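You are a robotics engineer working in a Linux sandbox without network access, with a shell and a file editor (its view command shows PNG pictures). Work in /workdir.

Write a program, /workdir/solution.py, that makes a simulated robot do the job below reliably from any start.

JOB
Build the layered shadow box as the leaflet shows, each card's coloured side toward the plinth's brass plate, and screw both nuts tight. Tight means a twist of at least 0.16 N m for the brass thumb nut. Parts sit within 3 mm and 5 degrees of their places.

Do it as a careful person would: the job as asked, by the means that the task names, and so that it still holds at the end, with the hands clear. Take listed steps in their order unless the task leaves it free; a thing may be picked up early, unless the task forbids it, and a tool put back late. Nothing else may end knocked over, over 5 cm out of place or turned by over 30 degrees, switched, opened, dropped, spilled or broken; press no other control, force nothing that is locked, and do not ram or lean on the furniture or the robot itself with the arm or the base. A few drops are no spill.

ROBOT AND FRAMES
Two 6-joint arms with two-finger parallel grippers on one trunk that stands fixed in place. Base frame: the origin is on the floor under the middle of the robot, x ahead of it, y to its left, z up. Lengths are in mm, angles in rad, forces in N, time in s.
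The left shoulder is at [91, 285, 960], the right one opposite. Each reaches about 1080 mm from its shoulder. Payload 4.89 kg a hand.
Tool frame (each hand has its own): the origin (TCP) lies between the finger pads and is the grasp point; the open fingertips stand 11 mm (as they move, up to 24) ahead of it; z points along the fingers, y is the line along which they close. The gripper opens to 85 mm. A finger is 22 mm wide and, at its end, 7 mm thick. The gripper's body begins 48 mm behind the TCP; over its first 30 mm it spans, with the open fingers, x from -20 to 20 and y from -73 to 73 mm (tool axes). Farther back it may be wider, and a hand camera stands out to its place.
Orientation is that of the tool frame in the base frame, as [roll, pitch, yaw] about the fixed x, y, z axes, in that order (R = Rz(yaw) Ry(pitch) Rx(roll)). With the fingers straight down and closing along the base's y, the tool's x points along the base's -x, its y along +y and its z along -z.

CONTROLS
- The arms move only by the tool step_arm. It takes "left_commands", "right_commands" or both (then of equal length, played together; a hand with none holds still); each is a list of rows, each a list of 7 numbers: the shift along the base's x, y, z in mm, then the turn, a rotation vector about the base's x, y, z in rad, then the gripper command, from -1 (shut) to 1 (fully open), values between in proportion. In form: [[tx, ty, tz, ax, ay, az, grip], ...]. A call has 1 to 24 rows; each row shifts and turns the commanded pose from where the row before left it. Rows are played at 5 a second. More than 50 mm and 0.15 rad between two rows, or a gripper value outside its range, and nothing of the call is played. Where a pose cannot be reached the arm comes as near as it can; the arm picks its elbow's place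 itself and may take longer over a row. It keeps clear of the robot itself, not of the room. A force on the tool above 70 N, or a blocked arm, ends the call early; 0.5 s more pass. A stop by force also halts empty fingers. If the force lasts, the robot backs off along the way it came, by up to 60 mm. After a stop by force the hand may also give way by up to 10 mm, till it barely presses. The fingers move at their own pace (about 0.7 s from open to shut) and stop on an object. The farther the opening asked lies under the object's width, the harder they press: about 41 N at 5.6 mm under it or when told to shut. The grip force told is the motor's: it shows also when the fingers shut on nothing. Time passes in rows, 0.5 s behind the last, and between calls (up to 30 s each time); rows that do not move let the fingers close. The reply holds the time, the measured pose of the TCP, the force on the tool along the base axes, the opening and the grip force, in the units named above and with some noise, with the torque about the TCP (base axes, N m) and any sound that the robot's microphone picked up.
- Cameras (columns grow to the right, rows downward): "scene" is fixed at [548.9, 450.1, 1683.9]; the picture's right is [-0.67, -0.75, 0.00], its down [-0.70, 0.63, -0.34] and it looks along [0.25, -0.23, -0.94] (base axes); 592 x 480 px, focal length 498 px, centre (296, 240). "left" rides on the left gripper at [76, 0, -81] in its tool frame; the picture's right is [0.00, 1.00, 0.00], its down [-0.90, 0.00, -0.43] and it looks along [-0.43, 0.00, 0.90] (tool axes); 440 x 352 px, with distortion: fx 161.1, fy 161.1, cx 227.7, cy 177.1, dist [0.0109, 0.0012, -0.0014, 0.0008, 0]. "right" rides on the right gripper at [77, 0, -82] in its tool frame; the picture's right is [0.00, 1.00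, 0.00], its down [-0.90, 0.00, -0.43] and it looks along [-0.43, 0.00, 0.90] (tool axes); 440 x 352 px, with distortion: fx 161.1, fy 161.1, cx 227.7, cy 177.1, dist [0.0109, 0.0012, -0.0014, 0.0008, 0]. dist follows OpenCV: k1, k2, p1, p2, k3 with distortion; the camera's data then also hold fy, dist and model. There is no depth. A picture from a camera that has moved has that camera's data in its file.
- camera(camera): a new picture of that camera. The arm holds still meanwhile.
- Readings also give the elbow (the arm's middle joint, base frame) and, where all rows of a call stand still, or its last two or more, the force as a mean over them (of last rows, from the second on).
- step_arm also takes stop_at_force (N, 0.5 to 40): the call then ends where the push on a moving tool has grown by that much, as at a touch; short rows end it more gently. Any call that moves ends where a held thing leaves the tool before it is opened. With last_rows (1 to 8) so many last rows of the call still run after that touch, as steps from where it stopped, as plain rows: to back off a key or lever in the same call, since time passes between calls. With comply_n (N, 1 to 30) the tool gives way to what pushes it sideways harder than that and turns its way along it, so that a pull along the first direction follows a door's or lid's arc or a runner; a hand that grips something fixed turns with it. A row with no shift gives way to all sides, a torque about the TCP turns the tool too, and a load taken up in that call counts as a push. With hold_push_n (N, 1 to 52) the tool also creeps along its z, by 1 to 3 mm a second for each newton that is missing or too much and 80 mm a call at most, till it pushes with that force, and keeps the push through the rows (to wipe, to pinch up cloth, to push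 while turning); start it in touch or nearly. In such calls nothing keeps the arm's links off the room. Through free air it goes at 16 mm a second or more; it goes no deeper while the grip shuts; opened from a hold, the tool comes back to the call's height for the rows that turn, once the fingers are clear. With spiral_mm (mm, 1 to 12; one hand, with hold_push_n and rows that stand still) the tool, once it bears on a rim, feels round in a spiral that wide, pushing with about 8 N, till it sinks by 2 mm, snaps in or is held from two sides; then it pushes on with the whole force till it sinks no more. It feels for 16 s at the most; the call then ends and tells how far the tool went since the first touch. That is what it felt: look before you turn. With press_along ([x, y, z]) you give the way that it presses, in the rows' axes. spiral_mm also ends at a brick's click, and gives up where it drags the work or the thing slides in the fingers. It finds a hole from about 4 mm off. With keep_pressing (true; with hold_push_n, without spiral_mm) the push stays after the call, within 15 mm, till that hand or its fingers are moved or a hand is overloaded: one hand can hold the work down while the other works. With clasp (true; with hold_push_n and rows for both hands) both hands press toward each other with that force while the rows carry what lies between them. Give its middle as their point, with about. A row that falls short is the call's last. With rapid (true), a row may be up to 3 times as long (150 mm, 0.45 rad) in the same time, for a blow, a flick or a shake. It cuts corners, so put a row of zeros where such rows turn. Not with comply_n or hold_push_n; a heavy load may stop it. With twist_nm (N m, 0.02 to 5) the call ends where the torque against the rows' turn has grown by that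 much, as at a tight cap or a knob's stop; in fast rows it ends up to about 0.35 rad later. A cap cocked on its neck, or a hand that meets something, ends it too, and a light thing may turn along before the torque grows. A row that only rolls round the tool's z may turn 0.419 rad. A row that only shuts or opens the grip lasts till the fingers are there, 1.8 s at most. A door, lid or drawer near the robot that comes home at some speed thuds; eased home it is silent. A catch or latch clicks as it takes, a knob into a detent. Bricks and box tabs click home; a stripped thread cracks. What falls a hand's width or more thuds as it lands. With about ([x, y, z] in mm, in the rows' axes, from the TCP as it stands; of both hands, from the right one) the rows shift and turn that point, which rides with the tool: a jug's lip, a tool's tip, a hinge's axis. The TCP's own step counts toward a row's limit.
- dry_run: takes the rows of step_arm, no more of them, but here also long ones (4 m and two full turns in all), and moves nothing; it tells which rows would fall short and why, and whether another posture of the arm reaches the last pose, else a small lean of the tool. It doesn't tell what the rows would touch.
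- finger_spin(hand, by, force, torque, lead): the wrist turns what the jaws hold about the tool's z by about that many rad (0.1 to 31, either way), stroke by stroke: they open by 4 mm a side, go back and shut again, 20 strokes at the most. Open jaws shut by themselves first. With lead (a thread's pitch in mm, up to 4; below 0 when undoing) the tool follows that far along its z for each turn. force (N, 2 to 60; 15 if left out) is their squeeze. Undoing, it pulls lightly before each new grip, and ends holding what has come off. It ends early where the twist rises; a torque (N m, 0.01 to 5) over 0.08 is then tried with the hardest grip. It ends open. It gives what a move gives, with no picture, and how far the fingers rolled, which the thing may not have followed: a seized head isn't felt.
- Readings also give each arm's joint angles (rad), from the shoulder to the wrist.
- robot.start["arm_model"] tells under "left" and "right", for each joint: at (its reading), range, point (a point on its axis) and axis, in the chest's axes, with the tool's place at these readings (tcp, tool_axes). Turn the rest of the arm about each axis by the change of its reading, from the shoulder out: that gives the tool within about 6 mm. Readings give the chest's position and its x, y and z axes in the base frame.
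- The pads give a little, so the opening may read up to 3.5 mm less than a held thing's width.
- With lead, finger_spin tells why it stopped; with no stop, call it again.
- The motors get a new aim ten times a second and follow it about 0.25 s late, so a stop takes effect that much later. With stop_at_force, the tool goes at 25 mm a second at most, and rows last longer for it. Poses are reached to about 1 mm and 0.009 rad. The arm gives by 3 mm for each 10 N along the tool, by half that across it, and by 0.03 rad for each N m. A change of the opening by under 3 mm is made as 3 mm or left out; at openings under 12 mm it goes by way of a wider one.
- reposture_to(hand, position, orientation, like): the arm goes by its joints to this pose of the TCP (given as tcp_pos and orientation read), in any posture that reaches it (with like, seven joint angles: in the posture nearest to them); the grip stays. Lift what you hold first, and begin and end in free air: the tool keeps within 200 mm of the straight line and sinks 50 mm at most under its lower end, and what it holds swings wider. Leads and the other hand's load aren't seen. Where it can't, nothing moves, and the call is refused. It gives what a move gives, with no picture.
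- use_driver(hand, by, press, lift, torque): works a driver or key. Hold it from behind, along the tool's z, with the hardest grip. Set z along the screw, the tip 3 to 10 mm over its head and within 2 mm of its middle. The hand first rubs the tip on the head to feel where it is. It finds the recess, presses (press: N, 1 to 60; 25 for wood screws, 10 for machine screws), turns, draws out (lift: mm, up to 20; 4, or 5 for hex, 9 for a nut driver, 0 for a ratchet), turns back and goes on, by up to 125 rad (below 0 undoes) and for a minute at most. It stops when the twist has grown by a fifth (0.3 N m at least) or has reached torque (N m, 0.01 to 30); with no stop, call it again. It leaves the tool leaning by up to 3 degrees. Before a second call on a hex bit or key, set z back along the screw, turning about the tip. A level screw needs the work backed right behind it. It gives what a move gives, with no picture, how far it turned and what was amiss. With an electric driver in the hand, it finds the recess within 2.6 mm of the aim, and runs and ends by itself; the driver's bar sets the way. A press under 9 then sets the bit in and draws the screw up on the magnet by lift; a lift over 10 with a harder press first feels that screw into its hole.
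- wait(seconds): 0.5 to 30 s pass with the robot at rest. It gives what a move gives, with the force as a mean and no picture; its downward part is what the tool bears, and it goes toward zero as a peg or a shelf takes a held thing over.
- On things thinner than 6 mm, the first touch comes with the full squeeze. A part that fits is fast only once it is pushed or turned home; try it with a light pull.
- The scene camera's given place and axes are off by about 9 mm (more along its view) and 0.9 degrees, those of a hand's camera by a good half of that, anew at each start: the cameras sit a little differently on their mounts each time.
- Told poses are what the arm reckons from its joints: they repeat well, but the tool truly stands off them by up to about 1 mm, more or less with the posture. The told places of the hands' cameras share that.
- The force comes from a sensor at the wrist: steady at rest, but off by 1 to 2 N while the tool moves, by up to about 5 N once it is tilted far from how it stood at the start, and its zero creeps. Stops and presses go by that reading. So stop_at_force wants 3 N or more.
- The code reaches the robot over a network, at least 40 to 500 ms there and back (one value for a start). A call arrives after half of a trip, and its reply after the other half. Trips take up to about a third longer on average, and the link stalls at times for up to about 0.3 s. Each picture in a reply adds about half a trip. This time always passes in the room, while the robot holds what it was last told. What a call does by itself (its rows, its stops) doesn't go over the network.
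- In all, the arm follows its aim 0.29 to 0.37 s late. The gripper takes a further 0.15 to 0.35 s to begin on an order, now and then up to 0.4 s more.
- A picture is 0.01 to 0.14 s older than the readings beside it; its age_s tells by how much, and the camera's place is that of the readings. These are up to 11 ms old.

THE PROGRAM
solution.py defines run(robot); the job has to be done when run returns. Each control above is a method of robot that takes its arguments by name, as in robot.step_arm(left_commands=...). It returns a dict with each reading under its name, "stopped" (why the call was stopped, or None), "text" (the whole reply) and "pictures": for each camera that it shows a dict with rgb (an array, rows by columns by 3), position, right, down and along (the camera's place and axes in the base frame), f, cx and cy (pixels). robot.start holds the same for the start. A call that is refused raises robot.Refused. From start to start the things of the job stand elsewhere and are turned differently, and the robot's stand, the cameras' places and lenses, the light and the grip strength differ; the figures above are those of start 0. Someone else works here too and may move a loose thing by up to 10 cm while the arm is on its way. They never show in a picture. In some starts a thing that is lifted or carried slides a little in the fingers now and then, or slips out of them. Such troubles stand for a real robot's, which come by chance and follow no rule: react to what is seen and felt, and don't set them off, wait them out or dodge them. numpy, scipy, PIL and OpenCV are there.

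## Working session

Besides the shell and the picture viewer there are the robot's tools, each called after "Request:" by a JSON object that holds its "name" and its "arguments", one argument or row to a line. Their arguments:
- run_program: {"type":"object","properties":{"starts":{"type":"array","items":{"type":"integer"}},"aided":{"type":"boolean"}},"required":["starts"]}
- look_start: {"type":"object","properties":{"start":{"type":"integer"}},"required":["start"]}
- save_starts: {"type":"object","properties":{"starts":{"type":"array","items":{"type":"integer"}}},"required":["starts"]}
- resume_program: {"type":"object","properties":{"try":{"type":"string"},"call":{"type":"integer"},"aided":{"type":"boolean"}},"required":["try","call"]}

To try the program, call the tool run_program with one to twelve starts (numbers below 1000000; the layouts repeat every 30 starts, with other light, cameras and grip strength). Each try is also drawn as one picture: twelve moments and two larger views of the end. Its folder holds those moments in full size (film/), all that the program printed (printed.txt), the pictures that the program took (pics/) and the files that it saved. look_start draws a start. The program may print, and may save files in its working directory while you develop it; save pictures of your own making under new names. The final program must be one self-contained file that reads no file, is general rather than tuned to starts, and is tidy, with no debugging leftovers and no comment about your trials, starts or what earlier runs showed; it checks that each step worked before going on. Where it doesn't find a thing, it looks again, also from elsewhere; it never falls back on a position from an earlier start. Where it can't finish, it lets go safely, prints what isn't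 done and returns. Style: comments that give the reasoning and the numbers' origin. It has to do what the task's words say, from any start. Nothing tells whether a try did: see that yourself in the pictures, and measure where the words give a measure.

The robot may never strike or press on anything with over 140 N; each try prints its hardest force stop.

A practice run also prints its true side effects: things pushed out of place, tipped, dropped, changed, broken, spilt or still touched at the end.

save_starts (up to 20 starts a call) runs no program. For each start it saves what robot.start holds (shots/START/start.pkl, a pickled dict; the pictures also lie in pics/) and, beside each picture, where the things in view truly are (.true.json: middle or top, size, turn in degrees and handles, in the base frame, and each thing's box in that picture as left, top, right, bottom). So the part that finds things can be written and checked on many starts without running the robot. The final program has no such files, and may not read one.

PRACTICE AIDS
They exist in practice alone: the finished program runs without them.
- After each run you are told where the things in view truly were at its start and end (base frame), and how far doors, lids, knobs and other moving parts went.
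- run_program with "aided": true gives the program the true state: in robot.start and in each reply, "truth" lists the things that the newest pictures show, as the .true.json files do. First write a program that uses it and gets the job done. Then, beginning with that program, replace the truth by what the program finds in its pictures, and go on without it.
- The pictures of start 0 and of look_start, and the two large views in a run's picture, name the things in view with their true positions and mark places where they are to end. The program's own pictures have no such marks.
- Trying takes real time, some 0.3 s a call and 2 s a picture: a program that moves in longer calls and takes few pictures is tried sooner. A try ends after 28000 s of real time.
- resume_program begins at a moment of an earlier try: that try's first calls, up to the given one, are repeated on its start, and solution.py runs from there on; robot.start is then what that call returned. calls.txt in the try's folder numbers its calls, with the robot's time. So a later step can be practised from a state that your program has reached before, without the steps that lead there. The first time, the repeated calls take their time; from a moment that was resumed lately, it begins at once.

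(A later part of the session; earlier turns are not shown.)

```bash
cd /workdir; cat src/c_job.py | head -520
```

```text
# ------------------------------------------------------------------------------- the scene


class World:
    """What is known of the things on the table, and the latest readings."""

    def __init__(self, robot):
        self.robot = robot
        self.readings = robot.start
        self.things = []
        self.built = {}             # parts on the plinth -> their poses in the plinth's frame
        self.left, self.right = Arm(self, "left"), Arm(self, "right")

    def all(self, kind):
        return [thing for thing in self.things if thing.kind == kind]

    def one(self, kind):
        return self.all(kind)[0]

    @property
    def room_wall(self):
        return self.one("table").place[1] + ROOM_WALL if self.all("table") else np.inf

    def family(self, thing):
        """The thing with all that is built on it."""
        return [thing, *self.built] if thing.kind == "plinth" else [thing]

    def astray(self, part):
        """Whether a wall, a card or the roof neither stands on the board nor is built in."""
        return part.kind in SLABS and part not in self.built and (
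            tilt_of(part.pose) > 7 or abs(part.place[2] - self.one("board").place[2]) > 5)

    def put(self, thing, pose):
        """Note a thing's pose; what is built on the plinth goes with the plinth."""
        thing.pose = pose
        if thing.kind == "plinth":
            for part, seat in self.built.items():
                part.pose = pose @ seat

    @contextlib.contextmanager
    def supposing(self, poses):
        """Plan for a while as if these things had these poses."""
        real = {thing: thing.pose for thing in self.things}
        for thing, pose in poses.items():
            self.put(thing, pose)
        try:
            yield
        finally:
            for thing, pose in real.items():
                thing.pose = pose

    def obstacles(self, arm, *without):
        other = (self.right if arm is self.left else self.left).boxes()
        return Boxes.join([Boxes(other.frames[0], other.half + 15)]
                          + [thing.boxes for thing in self.things if thing not in without])


# ------------------------------------------------------------------------------- grasps

OPEN = {"wall": 38.0, "card": 20.0, "roof": 30.0, "nut": 32.0}
AJAR = {**OPEN, "card": 14.0}                                   # to let go between other parts
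WIDE = {"wall": 56.0, "card": 24.0, "roof": 36.0, "nut": 32.0}      # to come from aslant
LIFT = {"wall": 40.0, "card": 26.0, "roof": 30.0, "nut": 25.0}     # clears pin or holder


class Grasps:
    """One way, or an array of ways, to take a part.

    tool: the tool's pose in the part's frame as the part lies.
    hold: the part's pose in the tool's frame once the pads have squared it up.
    width: how thick the part is there, if it is not taken across its top.
    """

    def __init__(self, part, tool, hold, penalty, width=None):
        self.part, self.tool, self.hold, self.penalty = part, tool, hold, penalty
        self.by_top, self.width = width is None, width or GRIP_WIDTH[part.kind]
        self.opening = (OPEN if self.by_top else WIDE)[part.kind]

    def __getitem__(self, index):
        return Grasps(self.part, self.tool[index], self.hold[index], self.penalty[index],
                      None if self.by_top else self.width)

    @property
    def pose(self):
        return self.part.pose @ self.tool

    @property
    def over(self):
        """The tool's pose in the part's frame with the fingers just clear of the part."""
        if not self.by_top:
            return self.tool @ shift(-30 * Z)
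        return self.tool @ self.hold @ shift((36 if self.part.kind == "card" else 50) * Z) @ inv(self.hold)


def top_grasps(part, deeper=0):
    """Grasps across the top of a wall, card or roof.

    The pads lie flat on both faces, so the tool may lean within the part's plane. That
    shortens the reach and keeps the forearm off the room's wall. A card also has 4 degrees
    of play in its holder, and tipping it toward the robot adds reach.
    """
    heading, height, depth, most, offsets, tips = {
        "card": (0, CARD_HEIGHT - 6, 15, 50, range(-45, 46, 15), (0, -3.5, 3.5)),
        "wall": (90, WALL_HEIGHT - 10, 19, 30, (0,), (0,)),
        "roof": (0, CREST_TOP - 12, 11, 20, (0,), (0,))}[part.kind]
    side, lean, offset, tip = np.array(list(itertools.product(
        (0, 180), range(-most, most + 1, 10), offsets, tips)), float).T
    tool = (turn(Z, heading + side) @ shift(offset, 0, height) @ turn(Y, lean) @ DOWN
            @ shift(0, 0, depth + deeper - fingertip(GRIP_WIDTH[part.kind])))
    return Grasps(part, turn(X, tip) @ tool, inv(tool),
                  0.12 * abs(lean) + 0.1 * abs(offset) + abs(tip))


def nut_grasps(nut, heading, lean=0.0, tip=0.0, aside=0.0, depth=6.5):
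    """Grasps across a nut's head.

    The tool leans from the nut's axis about the closing line, and the closing line is tipped
    out of the head's plane, which the squeeze makes good by tipping the nut. The head's
    middle lies `depth` inside the fingertips and `aside` of the pads' middle.
    """
    head = shift(0, 0, NUT_HEAD) @ turn(Z, heading)
    tool = turn(Y, lean) @ DOWN @ shift(-aside, 0, depth - fingertip(GRIP_WIDTH["nut"]))
    penalty = 0.05 * abs(lean) + 0.2 * abs(tip) + 0.2 * abs(aside) + 0.5 * abs(depth - 6.5)
    return Grasps(nut, head @ turn(X, tip) @ tool, inv(head @ tool), penalty + 0 * heading, GRIP_WIDTH["nut"])


def edge_grasps(part, edge, side, offset, lean, tip=0.0, aside=0.0, depth=16.0):
    """Grasps across a slab's faces at one of its edges, numbered round from the top.

    Where there is little room under the edge, the tool is tipped about it, so that one finger
    slips under it like a shovel. `offset` along the edge and `aside` between the pads are
    shares of the room that there is.
    """
    slab, (width, thickness, height) = SLABS[part.kind]
    edge, side = np.floor(edge), np.floor(side)
    along, out = np.where(edge % 2, height, width) / 2, np.where(edge % 2, width, height) / 2
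    rim = slab @ turn(Y, 90 * edge) @ shift(offset * (along - 8), 0, out) @ turn(Y, lean) @ turn(Z, 180 * side) @ DOWN
    corner, tool = shift(0, np.sign(tip) * thickness / 2, 0), shift(0, 0, depth - fingertip(thickness))
    tipped = corner @ turn(X, -tip) @ inv(corner) @ shift(0, aside * (WIDE[part.kind] - thickness) / 2, 0)
    penalty = 0.2 * abs(tip) + 0.08 * abs(lean) + 2 * abs(aside) + 0.6 * (16 - depth) + 5 * (edge > 0)
    return Grasps(part, rim @ tipped @ tool, inv(rim @ tool), penalty, thickness)


def bar_grasps(card, face, side, offset, lean, depth):
    """Grasps across the bar over a card's window, from either face, with one finger in the window."""
    tool = (shift(offset, 0, CARD_HEIGHT - 6) @ turn(X, 90 + 180 * np.floor(face)) @ turn(Z, 180 * np.floor(side))
            @ turn(Y, lean) @ DOWN @ shift(0, 0, depth - fingertip(12)))
    return Grasps(card, tool, inv(tool), 12 + 0.1 * abs(lean) + 0.05 * abs(offset) + (8 - depth), 12.0)


def search(rate, limits, dice, repeats=2):
    """The best (merit, numbers) within these limits. In a tight place the free grasps are few,
    so they are drawn at random, again and again around the best so far."""
    low, high = np.array(limits, float).T
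    numbers = dice.uniform(low, high, (4000, len(low)))
    for spread in (0.12, 0.09, 0.06, 0.04, 0.03, 0.02, 0.01, 0.0):
        merit = rate(*numbers.T)
        elite = numbers[np.argsort(-merit)[:25]]
        around = np.repeat(elite, 16, axis=0)
        around += spread * (high - low) * dice.normal(size=around.shape) * (dice.random(around.shape) < 0.7)
        numbers = np.vstack([elite, np.clip(around, low, high - 1e-6)])
    best = merit.max(), elite[0]
    return max(best, search(rate, limits, dice, repeats - 1), key=first) if repeats and -6 < best[0] < 0 else best


# ------------------------------------------------------------------------------- the job

# How high over its seat a part first meets a rod or a groove, and where it waits to be looked
# at: high enough for a part that has slid by 10 mm in the fingers.
MOUTH = {"wall": ROD_TOP - PLINTH_TOP, "card": WALL_HEIGHT, "roof": 20.0, "nut": 12.0}
HOVER = {kind: height + (9 if kind == "nut" else 16) for kind, height in MOUTH.items()}


def wall_seat(end):
    return shift(end * WALL_X, 0, PLINTH_TOP) @ turn(Z, 90 + 90 * end)


def card_seat(layer):
    return shift(0, GROOVE_PITCH * (3 - layer), PLINTH_TOP)


def nut_seat(end):
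    return shift(end * ROD_X, 0, PLINTH_TOP + WALL_HEIGHT + ROOF_THICKNESS)


ROOF_SEAT = shift(0, 0, PLINTH_TOP + WALL_HEIGHT)
NUT_BITE = 6.0      # how high over the roof a nut takes the thread, whose pitch is 1 mm
TWIST = 0.22        # N m: the 0.16 asked for, with a reserve for the wrist sensor's error
PARK = {"left": shift(500, 370, 1080) @ DOWN, "right": shift(480, -250, 1050) @ DOWN}


def both(one, other):
    """Joint merit of two stages: a fault in either outweighs any ease."""
    faults = np.minimum(one, 0) + np.minimum(other, 0)
    return np.where(faults < 0, faults, one + other)


class Job:
    def __init__(self, robot):
        self.world = World(robot)
        self.arm, self.helper = self.world.left, self.world.right
        self.sight = Sight(self.world)
        self.seats = {}             # parts -> their poses in the plinth's frame
        self.taken_from = {}        # parts -> where they last rested
        self.turns = collections.Counter()      # nuts -> their turns on the rods
        self.misses = []            # tool poses at which a grasp has failed
        self.dice = np.random.default_rng(0)

    @property
    def plinth(self):
        return self.world.one("plinth")

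    # -- choosing

    def rate(self, stages, opening, *ignored):
        """Merit of each of several ways for the left hand, given as arrays of tool poses to
        pass. It is below zero for a way that touches something or is out of reach, and the
        lower the worse, so that a search can climb out."""
        spare = np.min([self.arm.spare(poses) for poses in stages], axis=0)
        gap = np.full(len(spare), -30.0)
        fixed = self.world.obstacles(self.arm, *ignored)
        near = np.flatnonzero(spare > -30)
        for k in range(0, len(near), 200):
            some = near[k:k + 200]
            gap[some] = np.min([self.arm.boxes(poses[some], opening).gap(fixed, 10.0)
                                for poses in stages], axis=0)
        fault = np.minimum(gap - 1.0, 0) + 0.5 * np.minimum(spare, 0)
        ease = 30 + 2 * np.minimum(gap, 3) + 0.5 * gap + 0.35 * np.minimum(spare, 25)
        return np.where(fault < 0, fault, ease)

    def lift(self, grasps):
        """The way that frees the gripped part; one that lies astray may be deep in the box."""
        if self.world.astray(grasps.part):
            return 130 * Z
        return LIFT[grasps.part.kind] * ((grasps.pose @ grasps.hold)[..., :3, 2] if grasps.by_top else Z)

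    def rate_taking(self, grasps):
        part, poses = grasps.part, grasps.pose
        merit = self.rate([poses, part.pose @ grasps.over, shift(self.lift(grasps)) @ poses], grasps.opening, part)
        merit = np.where(merit > 0, np.maximum(merit - grasps.penalty, 0.01 * merit), merit)
        for miss in self.misses:
            merit[(merit > 0) & (norm((poses - miss) * (40, 40, 40, 1), axis=(1, 2)) < 16)] *= 0.6
        return merit

    def rate_fitting(self, part, holds, seat):
        over = shift(HOVER[part.kind] * Z) @ self.plinth.pose @ seat @ inv(holds)
        merit = self.rate([over], OPEN[part.kind], part)
        if part.kind != "card":
            return merit
        lowered = shift(0, 0, -self.room_under(over)) @ over
        return both(merit, np.minimum(self.rate([lowered], AJAR["card"], part), 0))

    def room_under(self, poses):
        """The fingers do not fit between two cards, so they may sink to 3 mm over the walls' tops."""
        tips = (poses @ shift(fingertip(0) * Z))[..., 2, 3] - 11 * abs(poses[..., 2, 0])
        return tips - (self.plinth.pose @ ROOF_SEAT)[2, 3] - 3

    def choose_top_grasp(self, part, seats):
        """The best (merit, grasp, seat) for moving a wall, card or roof to one of the seats."""
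        grasps = top_grasps(part)
        taking = self.rate_taking(grasps)
        options = []
        for seat in seats:
            merit = both(taking, self.rate_fitting(part, grasps.hold, seat))
            options.append((merit.max(), grasps[np.argmax(merit)], seat))
        return max(options, key=first)

    def choose_any_grasp(self, part):
        """The best (merit, grasp) for just picking up a wall, card or roof, however it lies."""
        def rate_edges(*numbers):
            grasps = edge_grasps(part, *numbers)
            clear = gripper_boxes(grasps.opening).at(grasps.tool).gap(SOLIDS[part.kind], 3.0)
            return both(self.rate_taking(grasps), 2 * (clear - 1))

        # Tipped by more than 55 degrees, the pads would push the part out.
        limits = (0, 4), (0, 2), (-1, 1), (-50, 50), (-55, 55), (-1, 1), (6, 16)
        merit, numbers = search(rate_edges, limits, self.dice)
        options = [(merit, edge_grasps(part, *numbers))]
        if part.name in SKYLINES:
            merit, numbers = search(lambda *numbers: self.rate_taking(bar_grasps(part, *numbers)),
                                    ((0, 2), (0, 2), (-36, 36), (-35, 35), (0.4, 8)), self.dice)
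            options.append((merit, bar_grasps(part, *numbers)))
        return max(options, key=first)

    def choose_nut_grasp(self, nut, rests):
        """The best (merit, grasp, rest) for moving a nut to one of the resting poses."""
        def rate_setting(holds):
            return np.array([self.rate([shift(up * Z) @ rest @ inv(holds) for up in (1, 30)], OPEN["nut"], nut)
                             for rest in rests])

        def rate(*numbers):
            grasps = nut_grasps(nut, *numbers)
            taking, setting = self.rate_taking(grasps), np.full(len(numbers[0]), -100.0)
            some = np.argsort(-taking)[:150]
            setting[some] = rate_setting(grasps.hold[some]).max(0)
            return both(taking, setting)

        merit, numbers = search(rate, ((-20, 380), (-170, 170), (-15, 15), (-6, 6), (2, 7.5)), self.dice)
        grasp = nut_grasps(nut, *numbers)
        return merit, grasp, rests[np.argmax(rate_setting(grasp.hold[None]))]

    # -- taking and setting down

    def park(self, arm):
        arm.travel(PARK[arm.hand])

    def grip(self, arm, grasp):
        """Grip the part, after a last look at one that has been out of sight for long."""
        part = grasp.part
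        arm.travel(part.pose @ grasp.over, grasp.opening)
        if not self.world.astray(part) and not self.sight.confirm(part):
            raise Trouble(f"the {part.name} is not where it was")
        arm.settle(part.pose @ grasp.over, fingertip(grasp.width) * Z)
        self.misses.append(grasp.pose)
        way = between(part.pose @ grasp.over, grasp.pose)[0]
        if arm.feel(way, 6) and between(arm.pose, grasp.pose)[0] @ unit(way) > 2:
            raise Trouble(f"the fingers met something on their way to the {part.name}")
        arm.grip(0.0)
        # A part that the pads have to tip holds them apart until it is lifted.
        tip = norm(between(grasp.tool, inv(grasp.hold))[1])
        if not -2 < arm.opening - grasp.width < 2 + 0.35 * tip:
            raise Trouble(f"the fingers closed to {arm.opening:.1f} mm on the {part.name}")
        self.misses.pop()
        arm.load, arm.hold = part, grasp.hold
        proper = part.kind == "nut" or grasp.by_top and not self.world.astray(part)
        arm.first_hold = grasp.hold if proper else None

    def take(self, grasp):
        self.grip(self.arm, grasp)
        self.taken_from[grasp.part], lift = grasp.part.pose, self.lift(grasp)
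        if self.arm.play(self.arm.rows(lift, step=10.0) + self.arm.rows(), stop_at_force=25):
            raise Trouble(f"the {grasp.part.name} is caught on something")

    def hover(self, seat):
        """Bring the load over its seat, and correct by what the cameras show of both."""
        arm = self.arm

        def goal():
            return shift(HOVER[arm.load.kind] * Z) @ self.plinth.pose @ seat @ inv(arm.hold)

        for look in range(4):
            arm.travel(goal())
            if not self.sight.check_load() and look == 0:
                self.sight.find_again(self.plinth, self.plinth.pose)
                continue
            way, spin = between(arm.pose, goal())
            if norm(way * (1, 1, 0.25)) < 3 and norm(spin) < 1.5:
                arm.settle(goal(), arm.hold[:3, 3])
                return
        raise Trouble(f"the {arm.load.name} does not come to rest over its place")

    def off_seat(self, part, seat):
        """The way from the seat to the part."""
        return part.place - (self.plinth.pose @ seat)[:3, 3]

    def thread(self, seat, height, enough, force, speed):
        """Lower the load down its rod to this height over its seat. If it stops short of
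        `enough`, press lightly and circle until its hole finds the rod."""
        arm, load = self.arm, self.arm.load
        for _ in range(4):
            arm.feel((height - self.off_seat(load, seat)[2]) * Z, force, speed)
            if self.off_seat(load, seat)[2] < enough:
                # The circling may have dragged the plinth along.
                self.world.put(self.plinth, shift(self.off_seat(load, seat) * (1, 1, 0)) @ self.plinth.pose)
                return
            arm.play(arm.rows() * 3, hold_push_n=6, spiral_mm=4 if load.kind == "wall" else 3,
                     press_along=[0, 0, -1])
        raise Trouble(f"the {load.name} does not go onto its rod")

    def back_off(self, distance=35.0):
        """Draw the hand away: straight up, or by the way that leaves more room."""
        arm, pose = self.arm, self.arm.pose
        behind, home = -pose[:3, 2], unit((Posture(1, pose[None]).shoulder - pose[:3, 3]) * (1, 1, 0))
        ways = distance * unit(np.array([Z] if arm.load else [Z, Z + behind, behind, Z + 0.4 * home]))
        fixed = self.world.obstacles(arm, arm.load)
        merit = []
        for way in ways:
            poses = sweep(pose, shift(way) @ pose, 5.0)[1:]
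            room = np.minimum(arm.boxes(poses).gap(fixed, 3.0), arm.spare(poses) + 3)
            merit.append(room.mean() - 0.1 * len(merit))
        arm.follow([shift(ways[np.argmax(merit)]) @ pose], step=15.0)

    def press_home(self, part):
        """Push the part down with the shut fingertips, and feel whether it is in its seat.
        A wall is pushed beside its rod. No part is let go more than 20 mm over its seat."""
        arm, grasps, seat = self.arm, top_grasps(part), self.seats[part]
        self.world.built[part], part.pose = seat, self.plinth.pose @ seat
        top = carry(part.pose, {"wall": (-3, 22, WALL_HEIGHT), "card": (0, 0, CARD_HEIGHT),
                                "roof": (0, 0, CREST_TOP)}[part.kind])
        poses = np.array([frame(top, pose[:3, 2], pose[:3, 0]) for pose in grasps.pose])
        corners = shift(11 * np.sign(poses[:, 2, 0].round(1)), 0, -fingertip(0))    # the lower one touches
        poses = poses @ corners
        best = np.argmax(self.rate([shift(up * Z) @ poses for up in (8, 28)], 12.0, part) - 3 * grasps.penalty)
        arm.travel(shift(28 * Z) @ poses[best], 0.0)
        arm.feel(-34 * Z, 7, speed=8.0)
        height = (arm.pose @ inv(corners[best]))[2, 3] - top[2]
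        if abs(height) > 2.5:
            del self.world.built[part]
            part.pose = shift(max(height, 0) * Z) @ part.pose
        self.back_off()
        return part in self.world.built

    # -- mishaps

    def attempt(self, step, part):
        """Do a step with a part until it works; after a mishap get clear and find the part again."""
        guesses = None
        for _ in range(10):
            try:
                if guesses is not None:
                    self.recover(part, guesses)
                    guesses = None
                return step(part)
            except Slipped as trouble:
                print(f"Looking for it, because {trouble}.")
                guesses = self.landings(part)
            except Trouble as trouble:
                print(f"Trying again, because {trouble}.")
                guesses = [part.pose] if guesses is None else guesses
        raise GiveUp(f"ten attempts with the {part.name} have failed")

    def landings(self, part):
        """Where a part may be that has just slipped: back where it was, or in its seat. Of the
        parts that fall from elsewhere, only a nut stays about as it comes down."""
        seats = [self.plinth.pose @ self.seats[part]] if part in self.seats else []
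        near = [pose for pose in [self.taken_from[part], *seats] if norm((pose[:3, 3] - part.place)[:2]) < 15
                and part.place[2] - pose[2, 3] < HOVER[part.kind] + 20]
        part.pose = shift((self.world.one("board").place[2] - part.place[2]) * Z) @ part.pose
        return near or [part.pose] * (part.kind == "nut")

    def at_seat(self, part):
        return (part in self.seats and tilt_of(part.pose) < 7
                and norm(self.off_seat(part, self.seats[part]) * (1, 1, 0.2)) < 4)

    def recover(self, part, guesses):
        arm, world = self.arm, self.world
        if arm.load or self.helper.load:
            self.back_off(15.0)
            return
        arm.grip(max(arm.opening, AJAR[part.kind]))
        self.back_off()
        if part in world.built:
            self.sight.find_again(self.plinth, self.plinth.pose)
            return
        part.pose = guesses[-1] if guesses else part.pose
        if not (self.at_seat(part) and part.kind != "nut"
                and np.isfinite(self.sight.height_over_seat(part, self.seats[part]))):
            world.built.pop(part, None)
            self.park(self.helper)
            self.sight.find_again(part, *guesses)
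        if self.at_seat(part) and part.kind != "nut":
            self.press_home(part)

    # -- changing the hold

    def hand_over(self, giver, taker, grasps):
        """Pass the load to the other hand, over the front of the board, by one of these grasps."""
        world, dice, part = self.world, self.dice, giver.load
        self.park(taker)
        # The robot keeps its hands about 40 mm apart.
        giving = gripper_boxes(grasps.opening).at(inv(giver.hold))
        room = gripper_boxes(grasps.opening).at(grasps.tool).gap(giving, 60.0)
        grasps = grasps[dice.choice(np.flatnonzero(room >= min(room.max(), 48)), 20000)]
        poses = world.one("board").pose @ shift(dice.uniform((-140, -190, 170), (-60, 0, 290), (20000, 3)))
        poses[:, :3, :3] = Rotation.from_quat(dice.normal(size=(20000, 4))).as_matrix()
        poses = poses @ shift(-part.middle)
        giving = poses @ inv(giver.hold)
        stages = {giver: (giving, giving @ shift(-40 * Z)), taker: (poses @ grasps.tool, poses @ grasps.over)}
        merit = np.min([arm.spare(stage) for arm in stages for stage in stages[arm]], axis=0)
        merit = np.where(merit > 8, merit.clip(0, 30) - grasps.penalty
                         - 8 * sum(stages[arm][0][:, 2, 2] for arm in stages), -np.inf)
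        best = np.argsort(-merit)[:min(300, np.isfinite(merit).sum())]
        things = self.sight.blinds(part)
        free = ((giver.laden(giving[best], grasps.opening).gap(world.obstacles(giver, part)) > 25)
                & np.all([taker.boxes(stage[best], grasps.opening).gap(things) > 20 for stage in stages[taker]], axis=0)
                & (taker.boxes(stages[taker][0][best], grasps.opening).gap(giver.boxes(giving[best]), 60.0) > 44))
        if not free.any():
            raise Trouble(f"there is no room to pass the {part.name} from hand to hand")
        choice = dice.choice(best[free][:3])
        giver.travel(giving[choice])
        try:
            self.grip(taker, grasps[choice])
        except Trouble:
            taker.grip(grasps.opening)
            taker.follow([part.pose @ grasps[choice].over], step=15.0)
            raise
        giver.release(grasps.opening)
        giver.follow([giver.pose @ shift(-40 * Z)], step=15.0)

    def show(self, part):
        """Hold the part's front toward the right arm, and let its camera measure the hold."""
        arm = self.arm
        self.park(self.helper)
        poses = self.world.one("board").pose @ shift(-100, -40, 290) @ turn(Z, np.arange(0, 360, 20)) @ DOWN
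        facing = (poses @ arm.hold @ SLABS[part.kind][0])[:, :3, 1] @ (0.6, 0.8, 0)
        arm.travel(poses[np.argmax(both(self.rate([poses], OPEN[part.kind], part), 30 + 30 * facing))])
        self.sight.measure_hold()
        self.park(self.helper)

    def fitting_grasps(self, part):
        grasps = top_grasps(part)
        return grasps[self.rate_fitting(part, grasps.hold, self.seats[part]) > 0]

    def helping_grasps(self, part):
        """Grasps for the right hand that leave room for the left one at the part's top."""
        grasps = edge_grasps(part, *np.array(list(itertools.product(
            range(4), (0, 1), np.linspace(-0.8, 0.8, 7), (-30, 0, 30)))).T)
        fingers = gripper_boxes(grasps.opening)
        left = fingers.at(self.fitting_grasps(part).tool)
        return grasps[np.array([left.gap(fingers.at(tool), 60.0).max() > 50 for tool in grasps.tool])]

    def regrasp(self, part):
        """Measure a makeshift hold. If the part cannot be fitted by it, the right hand takes the
        part, and the left one takes it back by its top."""
        arm, helper = self.arm, self.helper
        for _ in range(3):
            if helper.load:
                self.hand_over(helper, arm, self.fitting_grasps(part))
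```

```bash
cd /workdir; sed -n 520,820p src/c_job.py
```

```text
                self.hand_over(helper, arm, self.fitting_grasps(part))
            self.show(part)
            # The pads lie flat on the part's faces, which tells more than the pictures do.
            tool, top = inv(arm.hold), top_grasps(part).tool[0]
            flat = 1 - abs(top[:3, 1].round())
            hold = inv(frame(*(flat * tool[:3, k] for k in (3, 2, 0))))
            lower = ((top - tool) @ shift(fingertip(0) * Z))[2, 3]
            if (max(map(norm, between(hold, arm.hold))) < 8 and tilt_of(tool) > 120 and lower < 16
                    and self.rate_fitting(part, hold[None], self.seats[part])[0] > 0):
                arm.hold = arm.first_hold = hold
                return
            self.hand_over(arm, helper, self.helping_grasps(part))
        raise Trouble(f"the {part.name} is still not held by its top")

    # -- walls, cards and roof

    def fit(self, part):
        """Take a wall, a card or the roof to its seat."""
        arm = self.arm
        if part in self.world.built:        # it has slipped right into its seat
            return
        if not (arm.load or self.helper.load):
            seats = [self.seats[part]] + [self.seats[part] @ turn(Z, 180)] * (part.kind == "roof")
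            merit, grasp, self.seats[part] = self.choose_top_grasp(part, seats)
            if merit < 0:
                self.park(self.helper)
                merit, grasp = self.choose_any_grasp(part)
            if merit < -1:
                raise GiveUp(f"the {part.name} lies where the fingers cannot get at it")
            self.take(grasp)
        if not arm.load or arm.first_hold is None:
            self.regrasp(part)
        seat = self.seats[part]
        self.hover(seat)
        if part.kind == "wall":
            # One that stops lower than 20 mm has slid in the fingers or stands on its dowels,
            # and drops home when it is let go.
            self.thread(seat, 1.0, 20.0, 8, 25.0)
        elif part.kind == "roof":
            # Slowly, and not quite down: landing flat on both walls gives a hard knock.
            self.thread(seat, 3.0, 13.0, 5, 6.0)
        else:
            self.lower_card()
        arm.release(AJAR[part.kind])
        part.pose = self.plinth.pose @ seat
        self.back_off()
        # Close to the camera, things look up to 2 mm higher than they are.
        if self.sight.height_over_seat(part, seat) > 2 and not self.press_home(part):
            raise Trouble(f"the {part.name} does not sit in its place")

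    def lower_card(self):
        """Lower the card as far as the fingers may go; it slides the last bit down its grooves."""
        arm, over = self.arm, self.arm.pose
        room = self.room_under(over)
        arm.feel(-room * Z, 6)
        if over[2, 3] - arm.pose[2, 3] < room - 1.5:
            arm.follow([over], step=10.0)
            raise Trouble(f"the {arm.load.name} does not go into its grooves")

    # -- the plinth

    def within_reach(self, pose, reserve):
        """Whether all that is left can be fitted to a plinth in this pose, with this reserve."""
        parts = [part for part in self.seats if part not in self.world.built and part.kind != "nut"
                 and self.rate_taking(top_grasps(part)).max() > 0]
        with self.world.supposing({self.plinth: shift(reserve * X) @ pose}):
            return all(self.choose_top_grasp(part, [self.seats[part]])[0] > 0 for part in parts)

    def better_plinth_pose(self):
        """Where the plinth should stand, or None if it stands well enough.

        It has to face roughly toward or away from the robot, for the right hand to see the
        cards go in, and the grooves at its back must be within reach.
        """
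        board = self.world.one("board").pose
        now = inv(board) @ self.plinth.pose
        askew = (yaw_of(now) + 90 + 180) % 360 - 180
        if min(abs(askew), 180 - abs(askew)) < 25 and self.within_reach(self.plinth.pose, 3):
            return None
        for x in np.arange(min(now[0, 3], 80), -40, -5):
            pose = board @ shift(x, 0, 0) @ turn(Z, -90 if abs(askew) < 120 else 90)
            if self.within_reach(pose, 14):     # a dragged plinth lags and springs back by up to 10 mm
                return pose
        raise GiveUp("there is no place for the plinth within reach")

    def plinth_way(self, goal):
        """Plinth poses to the goal: slide to where there is most room, turn, slide on."""
        start, world = self.plinth.pose, self.world
        fixed = Boxes.join([thing.boxes for thing in world.things if thing not in world.built
                            and thing.kind in ("holder", "pin", "card", "wall", "leaflet")])
        ways = []
        for x, y in itertools.product(range(-36, 25, 6), (-6, 0, 6)):
            arrive, leave = start.copy(), shift(x, y, 0) @ goal
            arrive[:3, 3] = leave[:3, 3]
            stops = [start, arrive, leave, goal] if norm(between(start, goal)[1]) > 10 else [start, goal]
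            way = np.concatenate([sweep(a, b, 25.0)[1:] for a, b in zip(stops, stops[1:])])
            boxes = SOLIDS["plinth"].at(way)
            # Nudging the loose roof does no harm, as it is looked for again before it is taken.
            room = boxes.gap(fixed, 6.0).min() + 0.3 * boxes.gap(world.one("roof").boxes, 4.0).min()
            ways.append((room - 0.01 * np.hypot(x, y), way))
        return max(ways, key=first)[1]

    def drag_plinth(self, wall):
        """Slide the plinth to a better place; the wall on its rod and pegs is the handle."""
        arm = self.arm
        for _ in range(4):
            goal = self.better_plinth_pose()
            if goal is None:
                return
            way = self.plinth_way(goal) @ self.world.built[wall]
            grasps = top_grasps(wall, deeper=15)
            reach = np.min([arm.spare(pose @ grasps.tool) for pose in way], axis=0)
            merit = both(self.rate_taking(grasps), np.minimum(reach, 25))
            if merit.max() < 0:
                break
            self.grip(arm, grasps[np.argmax(merit)])
            poses = [arm.pose, *(way @ inv(arm.hold))]
            rows = [row for a, b in zip(poses, poses[1:]) for row in arm.rows(*between(a, b), 6.0, 3.0)]
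            arm.play(rows + arm.rows() * 2, stop_at_force=30)
            dragged = arm.pose @ arm.hold @ inv(self.world.built[wall])
            self.world.put(self.plinth, shift(*dragged[:2, 3], goal[2, 3]) @ turn(Z, yaw_of(dragged)))
            arm.release(OPEN["wall"])
            self.back_off(60.0)
            self.sight.find_again(self.plinth, self.plinth.pose)
        if self.better_plinth_pose() is not None:
            raise GiveUp("the plinth cannot be brought within reach")

    # -- the nuts

    def spin_grasp(self, nut):
        """The best (merit, grasp) along the nut's axis, as turning it needs."""
        grasps = nut_grasps(nut, np.arange(0.0, 360, 10))
        merit = self.rate_taking(grasps) - Posture(1, grasps.pose).roll / 90
        return merit.max(), grasps[np.argmax(merit)]

    def free_spot(self, nut):
        """An open place on the board from which the nut is easy to take."""
        board = self.world.one("board")
        grid = np.array([(x, y) for x in range(-140, 1, 20) for y in range(-220, 221, 20)])
        spots = np.array([board.pose @ shift(x, y, 0) for x, y in grid])
        fixed = self.world.obstacles(self.arm, nut, board, self.world.one("table"))
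        room = Boxes.of((-12, 12, -12, 12, 0, 120)).at(spots).gap(fixed, 70.0)
        reach = self.arm.spare(shift(30 * Z) @ spots @ DOWN)
        merit = room + 2 * np.minimum(room, 35) + np.minimum(reach, 40) - 0.1 * norm(grid - (-110, 0), axis=1)
        return spots[np.argmax(merit)]

    def plan_staging(self, nut):
        """The best (merit, grasp, rest) for moving a nut to the open, upright if possible.

        If the fingers can only get at its underside, it is first laid on its side with its
        top toward the robot, so that the next grasp can stand it up.
        """
        spot = self.free_spot(nut)
        plan = self.choose_nut_grasp(nut, spot @ turn(Z, np.arange(0, 360, 60)))
        if plan[0] < 0 and tilt_of(nut.pose) > 60:
            rolled = turn(Y, -90) @ turn(Z, np.arange(0, 360, 20)) @ shift(-NUT_HEAD * Z)
            plan = self.choose_nut_grasp(nut, spot @ shift(12 * Z) @ rolled)
        return plan

    def stage_nut(self, nut):
        """Move a nut that lies askew or in a tight place to the open."""
        merit, grasp, rest = self.plan_staging(nut)
        if merit < 0:
            raise GiveUp("a nut lies where the fingers cannot get at it")
        self.take(grasp)
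        self.arm.travel(shift(25 * Z) @ rest @ inv(grasp.hold))
        self.arm.feel(-24 * Z, 4, speed=15.0)
        self.arm.release(OPEN["nut"] + 4)
        nut.pose = rest
        self.back_off()
        self.sight.find_again(nut, rest)

    def rescue_nuts(self):
        """Fetch the nuts that can be taken now but that the finished box would shut in."""
        finished = {part: self.plinth.pose @ seat for part, seat in self.seats.items() if part.kind != "nut"}
        for nut in self.world.all("nut"):
            with self.world.supposing(finished):
                later = self.plan_staging(nut)[0]
            if later < 80 and self.plan_staging(nut)[0] > max(later + 4, 70):
                self.attempt(self.stage_nut, nut)

    def spin(self, direction, **options):
        """Turn the nut on its rod of pitch 1 until the robot tells why it stopped; returns
        that and the turns made. One call makes about three turns."""
        turns = 0.0
        for _ in range(4):
            reply = self.world.robot.finger_spin(hand="left", by=31 * direction, lead=direction, **options)
            turns += abs(reply["fingers rolled"]) / (2 * np.pi)
            stopped = self.arm.take(reply)
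            if stopped:
                break
        return str(stopped), turns

    def put_on_rod(self, nut):
        arm = self.arm
        if arm.load is None:
            for _ in range(4):
                merit, grasp = self.spin_grasp(nut)
                if merit > 35 and tilt_of(nut.pose) < 8:        # 35 leaves about 2 mm of room
                    break
                self.stage_nut(nut)
            else:
                raise Trouble("the nut does not come to stand upright")
            self.take(grasp)
        # The nut is round, so the tool may come to the rod with any roll.
        seat = inv(self.plinth.pose) @ shift((self.plinth.pose @ self.seats[nut])[:3, 3])
        self.seats[nut] = seat @ inv(frame(np.zeros(3), Z, (inv(arm.hold) @ inv(DOWN))[:3, 0]))
        self.hover(self.seats[nut])
        self.thread(self.seats[nut], 3.5, NUT_BITE + 2.5, 3, 6.0)
        self.turns[nut] = 0.0

    def fit_nut(self, nut):
        arm = self.arm
        if arm.load is None and self.at_seat(nut):      # an earlier attempt has left it on its rod
            nut.pose = shift(max(NUT_BITE - self.turns[nut], 0) * Z) @ self.plinth.pose @ self.seats[nut]
            self.grip(arm, self.spin_grasp(nut)[1])
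        else:
            self.put_on_rod(nut)
        arm.load = None
        stopped, turns = self.spin(1, force=15, torque=TWIST)
        self.turns[nut] += turns
        arm.asked = OPEN["nut"]
        if "torque asked for" not in stopped or arm.opening < GRIP_WIDTH["nut"]:
            raise Trouble("the nut has not come tight")
        if self.turns[nut] < NUT_BITE - 1.5:
            self.spin(-1, force=30)
            arm.grip(0.0)
            arm.load = nut
            raise Trouble("the nut jammed before it was down")
        self.world.built[nut], nut.pose = self.seats[nut], self.plinth.pose @ self.seats[nut]
        self.back_off()

    # -- all of it

    def build(self):
        world, sight = self.world, self.sight
        self.park(self.helper)
        sight.survey()
        shoulder = Posture(1, DOWN[None]).shoulder
        ends = sorted((1, -1), key=lambda e: norm((self.plinth.pose @ wall_seat(e))[:3, 3] - shoulder))
        walls = sorted(world.all("wall"), key=lambda wall: wall.place[0])
        cards = sorted(world.all("card"), key=lambda card: LAYERS.index(card.name))
        self.seats = {**{wall: wall_seat(end) for wall, end in zip(walls, ends)},
                      **{card: card_seat(layer) for layer, card in enumerate(cards)},
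                      world.one("roof"): ROOF_SEAT}
        self.rescue_nuts()
        self.attempt(self.fit, walls[0])
        self.attempt(self.drag_plinth, walls[0])
        self.attempt(self.fit, walls[1])
        sight.calibrate_right([sight.watch()])
        for card in cards:
            self.attempt(self.fit, card)
        self.park(self.helper)
        sight.find_nuts([], 12)
        self.rescue_nuts()
        self.attempt(self.fit, world.one("roof"))
        self.park(self.helper)
        sight.find_nuts([], 12)
        for nut, end in zip(world.all("nut"), ends):
            self.seats[nut] = nut_seat(end)
            self.attempt(self.fit_nut, nut)
        if len(world.all("nut")) < 2:
            raise GiveUp("a nut is nowhere to be seen")

    def withdraw(self):
        """Set down what a hand still holds, and take both hands clear of the work."""
        arm = self.arm
        with contextlib.suppress(Trouble):
            if arm.load:
                arm.travel(shift(LIFT[arm.load.kind] * Z) @ self.taken_from[arm.load] @ inv(arm.hold))
        for hand in (self.helper, arm):
            with contextlib.suppress(Trouble):
                if hand.load:
                    hand.feel(-300 * Z, 4)
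                    hand.release(OPEN[hand.load.kind])
                    hand.follow([hand.pose @ shift(-30 * Z)], step=15.0)
            with contextlib.suppress(Trouble):
                self.park(hand)


def run(robot):
    job = Job(robot)
    try:
        job.build()
    except (GiveUp, Trouble, robot.Refused) as reason:
        left = collections.Counter(("wall", "wall", *LAYERS, "roof", "nut", "nut"))
        left.subtract(part.name for part in job.world.built)
        print(f"Stopped, because {reason}. Not fitted: {', '.join(left.elements())}.")
    else:
        print("The shadow box is built and both nuts are tight.")
    job.withdraw()
```

```bash
cd /workdir; sed -n 1,330p src/b_sight.py
```

```text
# ------------------------------------------------------------------------------- looking

# A hand's camera in the tool's frame, and how far it may sit off that (mm and degrees).
CAMERA = shift(76, 0, -81) @ frame(np.zeros(3), (-0.431, 0, 0.902), Y)
MOUNT_SLACK = np.array([5, 5, 10, 0.6, 0.6, 0.6])

# What belongs to the board, in the board's frame: the cards' holders and the walls' pins.
HOLDERS = [(-70, 182), (0, 182), (70, 182), (140, 182), (5, -182), (72, -182), (140, -182)]
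PINS = [(-68, -182), (-134, -182)]

# Eye, target and the picture's upward direction for a first round over the board, in its
# frame. They look in from three sides, which is what tells how the camera sits.
ROUND = [((-220, 110, 270), (20, 170, 40), -X), ((-20, 60, 300), (30, 200, 0), Y),
         ((-200, 0, 230), (60, 0, 10), -X), ((-20, -40, 300), (0, -190, 0), -Y),
         ((-220, -120, 270), (0, -170, 40), -X)]

STANDING = np.array([1, 1, 0, 0, 0, 0.6])       # the ways a thing can move, in mm and degrees
LOOSE = np.array([1, 1, 1, 0.8, 0.8, 0.8])
HALF_TURNS = turn(np.vstack([0 * X, X, Y, Z]), 180)

# The ways a carried part can move between the pads.
IN_HAND = {"wall": (0.4, 1.5, 3, 1, 0.3, 0.3), "card": (1.5, 0.4, 3, 0.3, 2, 0.3),
           "roof": (1.5, 0.4, 3, 0.3, 1, 0.3), "nut": (1, 1, 1, 0, 0, 0)}
PLAY = (0.5, 0.5, 0.5, 0.3, 0.3, 0.3)           # of a wall or the roof on the rods

BORNE_OUT = 0.3         # share of an outline that pictures must bear out; chance gives about 0.1
BRASS_BORNE_OUT = 0.6   # the same for a nut's patch of brass, where a good match gives 0.9


def aim(eye, target, up, above=15):
    """The tool pose that shows the target so many degrees over the picture's middle, where
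    the fingers do not cover it."""
    ahead = unit(np.asarray(target, float) - eye)
    return frame(eye, ahead, np.cross(ahead, up)) @ turn(X, -above) @ inv(CAMERA)


def distinct(poses, middle):
    """The first of the poses for each place, to 15 mm, and each rough direction."""
    keys = np.c_[(poses @ shift(middle))[:, :3, 3] / 15, 1.5 * abs(poses[:, :3, 1])]
    return poses[np.sort(np.unique(np.rint(keys), axis=0, return_index=True)[1])]


class Sight:
    """Finds the things in the hands' pictures and keeps the world's poses up to date."""

    def __init__(self, world):
        self.world = world
        self.cameras = {"left": Camera(), "right": Camera()}
        self.dice = np.random.default_rng(0)
        self.fresh = None           # the thing that was last found from close by

    # -- taking pictures

    def look(self, hand="left"):
        world = self.world
        picture = world.robot.camera(camera=hand)["pictures"][hand]
        arms = Boxes.join([world.left.boxes(), world.right.boxes()])
        return View(picture, self.cameras[hand], Boxes(arms.frames[0], arms.half))

    def look_from(self, pose, hand="left"):
        arm = getattr(self.world, hand)
        arm.travel(pose, None if arm.load else 0.0)
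        return self.look(hand)

    def look_at(self, points, blinds, nearest, earlier, front=None, hand="left"):
        """A picture from a free place that has most of these points in sight, is close to
        them, and is on another side than the earlier pictures. Points on a face have a front."""
        arm, target = getattr(self.world, hand), points.mean(0)
        around, steep, far = np.array(list(itertools.product(
            range(0, 360, 30), (15, 35, 55), nearest * np.array([1, 1.3, 1.65, 2.1])))).T
        ways = (turn(Z, around) @ turn(Y, steep))[:, :3, 2]
        eyes = target + far[:, None] * ways
        shown = np.array([(blinds.hit(eye, points - eye) > 0.98).mean() for eye in eyes])
        before = np.array([0 * Z] + [unit(view.pose[:3, 3] - target) for view in earlier])
        merit = shown ** 2 * (0.2 + norm(ways[:, None] - before, axis=2).min(1).clip(0, 0.7)) / far
        if front is not None:
            merit *= (ways @ front).clip(0, 0.7) ** 3
        ups = turn(Z, np.arange(5, 360, 45))[:, :3, 0]
        poses = np.array([aim(eye, target, up, 22) for eye in eyes for up in ups])
        effort = norm(poses[:, :3, :3] - arm.pose[:3, :3], axis=(1, 2))
        merit = np.repeat(merit, len(ups)) * (1 - 0.07 * effort) * (arm.spare(poses) > 3)
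        best = np.argsort(-merit)[:min(300, np.count_nonzero(merit))]
        free = arm.laden(poses[best], 20.0).gap(self.world.obstacles(arm, arm.load)) > 15
        for pose in poses[best[free]][:8]:
            with contextlib.suppress(NoWay):
                return [self.look_from(pose, hand)]
        return []

    def look_closely(self, thing):
        """Two pictures of the thing from different sides."""
        points, views = carry(thing.pose, OUTLINES[thing.name].point[::3]), []
        for _ in range(2):
            views += self.look_at(points + Z, self.blinds(thing), 140 if thing.kind == "nut" else 210, views)
        return views

    # -- matching one thing

    def blinds(self, *without):
        """The boxes of all things but these and what is built on them."""
        gone = [part for thing in without for part in self.world.family(thing)]
        return Boxes.join([thing.boxes for thing in self.world.things if thing not in gone])

    def overlap(self, thing, poses):
        """How deep the thing would sink into others in these poses; a pin may be in a wall's hole."""
        return -SOLIDS[thing.kind].at(poses).gap(self.blinds(thing, *self.world.all("pin")), 0.0)

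    def support(self, things, views):
        """The share of these things' edges in sight that the pictures show, to within half a
        pixel and half a millimetre."""
        scores = [np.zeros(0)]
        for thing, view in itertools.product(things, views):
            blinds = Boxes.join([other.boxes for other in self.world.things if other is not thing])
            edges = view.edges(OUTLINES[thing.name], thing.pose[None], blinds)
            if len(edges.seen):
                offsets, clearness = view.offsets(edges, 1.5)
                leeway = 0.5 * np.hypot(1, view.focal / edges.seen[:, 2])
                scores.append(np.sqrt(clearness) * np.exp(-(offsets / leeway) ** 2))
        scores = np.concatenate(scores)
        return scores.sum() / max(len(scores), 25)

    def rater(self, thing, views, thinning=1, resting=False):
        """A function that rates poses of the thing. One that is resting has to touch something,
        must not sink into anything, and is more likely upright than not."""
        outline, blinds = OUTLINES[thing.name][::thinning], self.blinds(thing)

        def rate(poses, reach):
            merit = merit_of(views, outline, poses, blinds, reach)
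            if resting:
                points = outline.point @ poses[:, :3, :3].transpose(0, 2, 1) + poses[:, None, :3, 3]
                gap = blinds.distance(points.reshape(-1, 3)).reshape(len(poses), -1).min(1)
                loss = 0.5 * np.clip((abs(gap) - 0.7 * reach) / (2 * reach), 0, 1)
                merit -= abs(merit) * (loss + 0.04 * (1 - poses[:, 2, 2]))
            return merit

        return rate

    def fallen_poses(self, thing, views):
        """Some quite different poses that put one of the thing's two large faces on edges in
        the newest pictures."""
        outline, table, slab = OUTLINES[thing.name], self.world.one("table"), SLABS[thing.kind][0]
        size = np.ptp(carry(inv(slab), outline.point), axis=0)
        rate, found = self.rater(thing, views, 1 + len(outline.point) // 40), []
        for paint, halves in zip(outline.paint[0], (HALF_TURNS[::2], HALF_TURNS[1::2])):
            faces = np.concatenate([view.oblongs(view.strokes(paint, thing.place), size[0], size[2])
                                    for view in views[-3:]])
            faces = faces[(abs(carry(inv(table.pose), faces[:, :3, 3]) - (30, 30, 90)) < (280, 330, 115)).all(1)]
            keys = np.c_[faces[:, :3, 3] / 6, 10 * faces[:, :3, 1], 5 * abs(faces[:, :3, 0])]
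            faces = faces[np.unique(np.rint(keys), axis=0, return_index=True)[1]]
            poses = (faces[:, None] @ halves).reshape(-1, 4, 4) @ inv(slab)
            for some in np.array_split(poses, 1 + len(poses) // 2000) if len(poses) else []:
                some = some[self.overlap(thing, some) < 15]
                found += zip(rate(some, 3.0), some)
        if not found:
            return np.zeros((0, 4, 4))
        poses = np.array([pose for _, pose in sorted(found, key=first, reverse=True)[:40]])
        return distinct(climb(rate, poses, 4 * LOOSE, thing.middle, self.dice), thing.middle)[:10]

    def rough_poses(self, thing, views, upright):
        """Some quite different poses that put the thing where the views agree on its colour.

        Each 5 mm cell over the table gets the share of views that show the colour there. A
        pose is good if cells just inside its edges have a high share and those outside a low one.
        """
        if thing.kind == "nut":
            return self.brass_spots(thing, views)
        if not upright:
            return self.fallen_poses(thing, views)
        outline, blinds, dice = OUTLINES[thing.name], self.blinds(thing), self.dice
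        shape = np.array([124, 128, 36])
        corner = self.world.one("table").place + (-210, -290, 0)
        cells = corner + 5.0 * np.indices(shape).reshape(3, -1).T
        votes, seen_by = np.zeros((2, len(cells)))
        for view in views:
            seen = carry(inv(view.pose), cells)
            shown = view.shows(seen, blinds)
            votes[shown] += likeness(view.colours(view.project(seen[shown])), lit(outline.paint[0, 0], 0.5))
            seen_by += shown
        share = votes / (seen_by + 0.7)
        spans = outline.span.reshape(-1, 3)
        odds = norm(spans, axis=1).clip(0, 10)
        some = dice.choice(len(spans), 70, p=odds / odds.sum())
        probes = np.vstack([outline.point[some // 2] + way * unit(spans[some]) for way in (4, -7)])

        def rate(poses, _):
            points = probes @ poses[:, :3, :3].transpose(0, 2, 1) + (poses[:, None, :3, 3] - corner)
            index = np.clip(np.rint(points / 5).astype(int), 0, shape - 1)
            values = share.reshape(shape)[index[..., 0], index[..., 1], index[..., 2]]
            return values[:, :70].sum(1) - 0.6 * values[:, 70:].sum(1)

        count = 40000
        poses = turn(Z, dice.uniform(0, 360, count))
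        # What lies loose has something under it, which rules out most of the cells.
        odds = share ** 4 * (abs(blinds.distance(cells)) < 130) + 1e-9
        anchors = np.einsum("nij,nj->ni", poses[:, :3, :3], dice.choice(probes[:70], count))
        poses[:, :3, 3] = dice.choice(cells, count, p=odds / odds.sum()) - anchors
        poses[:, 2, 3] = self.world.one("board").place[2]
        poses = distinct(poses[np.argsort(-rate(poses, 0))[:3000]], thing.middle)[:200]
        poses = climb(rate, poses, 12 * STANDING, thing.middle, dice)
        return distinct(poses[self.overlap(thing, poses) < 15], thing.middle)[:16]

    def match(self, thing, views, poses, upright):
        """Match the thing from these rough poses; returns whether the pictures bear it out.

        The best matches are compared with their half turns, which look much alike.
        """
        if not len(poses):
            return False
        if thing.kind == "nut":
            return self.match_nut(thing, views, poses)
        slack = 8 * (STANDING if upright else LOOSE)
        rate = self.rater(thing, views, 1 + len(OUTLINES[thing.name].point) // 100, not upright)
        best = climb(rate, poses, slack, thing.middle, self.dice)[:2, None]
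        turns = shift(thing.middle) @ (HALF_TURNS[::3] if upright else HALF_TURNS) @ shift(-thing.middle)
        poses = climb(self.rater(thing, views, 1, not upright), (best @ turns).reshape(-1, 4, 4),
                      slack / 3, thing.middle, self.dice)
        if thing.kind == "plinth":      # its outline does not tell front from back
            poses = poses @ HALF_TURNS[3 * (poses[:, :3, 0] @ thing.pose[:3, 0] < 0)]
        if not self.refit(thing, views, slack / 3, poses):
            return False
        if not upright:
            self.set_level(thing, views)
        return self.overlap(thing, thing.pose[None])[0] < 8

    def set_level(self, thing, views):
        """A thing that nearly stands on the board or the table does stand on it."""
        board = self.world.one("board")
        on_board = (abs(carry(inv(board.pose), thing.place)[:2]) < SOLIDS["board"].half[0, :2]).all()
        floor = (board if on_board else self.world.one("table")).place[2]
        if tilt_of(thing.pose) < 1.5 and abs(thing.place[2] - floor) < 4:
            middle = carry(thing.pose, thing.middle)
            thing.pose = frame((*middle[:2], floor), Z, thing.pose[:3, 0])
            fit(views, [thing], {(thing,): 3 * STANDING}, self.world.things, (2, 1.5))

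    # -- matching a nut

    def yellow(self, nut):
        """The boxes of what could pass for this nut: the leaflet has brass in its drawings."""
        world = self.world
        return Boxes.join([Boxes.of((-37, 37, -64, -61, 2, 18)).at(world.one("plinth").pose)] + [
            Boxes(thing.boxes.frames, thing.boxes.half + 1.5) for thing in world.things
            if thing.name in ("nut", "yellow card", "leaflet") and thing is not nut])

    def brass_around(self, nut, views, pose):
        return Brass(views, carry(pose, nut.middle), self.blinds(nut), self.yellow(nut))

    def brass_spots(self, nut, views):
        """Upright poses for the nut on what lies behind each brass patch in the pictures."""
        blinds, yellow, spots = self.blinds(nut), self.yellow(nut), [np.zeros((0, 4))]
        for view in views:
            _, _, sizes, middles = cv2.connectedComponentsWithStats(np.uint8(brass_shares(view) > 0.5))
            eye, rays = view.pose[:3, 3], view.rays(middles[1:])
            depth = blinds.hit(eye, rays).clip(0, 1000)
            area = sizes[1:, cv2.CC_STAT_AREA] * (depth / view.focal) ** 2      # all of it has 300 to 600
            good = (area > 60) & (area < 1500) & (depth < 700) & (rays[:, 2] < -0.2)
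            good &= np.minimum(yellow.hit(eye, rays) - 5, view.blinds.hit(eye, rays)) > depth
            heads = eye + (depth + NUT_HEAD / rays[:, 2])[:, None] * rays
            spots.append(np.c_[heads - NUT_HEAD * Z, abs(area - 550)][good])
        spots = np.vstack(spots)
        return distinct(shift(spots[np.argsort(spots[:, 3]), :3]), nut.middle)

    def match_nut(self, nut, views, poses):
        """Rest the nut upright at each of these places, and at the best one in all stances."""
        def rest(near, stances, slack):
            brass = self.brass_around(nut, views, near)
            ground = Ground(brass.place, self.blinds(nut))

            def rate(poses, _=None):
                merit = brass.rate(ground.rest(poses))
                return merit - abs(merit) * (0.1 * ground.wobble(poses) + 0.03 * (1 - poses[:, 2, 2]))

            poses = shift(brass.place) @ stances @ shift(-nut.middle)
            best = ground.rest(climb(rate, poses, slack, nut.middle, self.dice, 100)[:1])
            return rate(best)[0], brass.support(best[0]), best[0]

        upright = np.eye(4)[None]
        near = max((rest(pose, upright, 5 * STANDING) for pose in poses[:12]), key=first)[2]
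        # On level ground it can also lean on its collar, lie on its side or lie on its head.
        stances = turn(Z, np.arange(0, 850, 45)[:17]) @ turn(Y, np.repeat((40, 90, 180), (8, 8, 1)))
        standing, askew = rest(near, upright, 2 * STANDING), rest(near, stances, np.array([3, 3, 3, 15, 15, 0]))
        # A little tilt always fits a little better, as it makes up for small errors.
        _, support, nut.pose = askew if tilt_of(askew[2]) > 12 and askew[0] > 1.02 * standing[0] else standing
        return support > BRASS_BORNE_OUT

    # -- searching

    def hunt(self, thing, views, upright, guesses=(), patience=12):
        """Search these pictures for the thing, and then more of them, each of the place nearest
        to its last one that has not been seen from two sides yet. Returns whether it is found."""
        world, blinds = self.world, self.blinds(thing)
        grid = np.array(list(itertools.product(range(-190, 280, 20), range(-270, 340, 20), [18])))
        spots = carry(world.one("table").pose, grid)
        spots = spots[(blinds.distance(spots) > 8) & np.isinf(blinds.hit(spots, 0 * spots + Z))]
        last, views = thing.pose, list(views)
        for left in range(patience, -1, -1):
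            poses = np.array([*guesses, *self.rough_poses(thing, views, upright)] if len(views) > 1 else [])
            if self.match(thing, views, poses, upright):
                close = self.look_closely(thing)
                if self.match(thing, close, thing.pose[None], upright):
                    return True
                views += close
            world.put(thing, last)
            looks = sum((view.shows(carry(inv(view.pose), spots), blinds) for view in views), 0 * spots[:, 0])
            open_spots = spots[looks < 2]
            if not len(open_spots):
                views, open_spots = [], spots
            apart = norm(open_spots[:, None] - open_spots, axis=2) < 100
            focus = np.argmax(np.sqrt(apart.sum(1)) / (100 + norm(open_spots - thing.place, axis=1)))
            # A large part that is lost may stick up anywhere, so the hand keeps its distance.
            nearest = 220 if thing.kind == "nut" else 320
            views += self.look_at(open_spots[apart[focus]], blinds, nearest, views[-2:]) if left else []
            spots = spots[norm(spots - open_spots[focus], axis=1) > 30]
        return False

    def find_nuts(self, views, patience):
        """Look for the nuts that have not been found yet."""
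        world = self.world
        while len(world.all("nut")) < 2:
            nut = Thing("nut", "nut", world.one("board").pose)
            if not self.hunt(nut, views, False, patience=patience):
                return
            world.things.append(nut)

    # -- the first look round

    def find_board(self, view):
        """The board lies on a table about 740 high, somewhere before the left arm. What stands
        on it is not known yet and hides much of its edge, so the table's edge is matched too."""
        world = self.world
```

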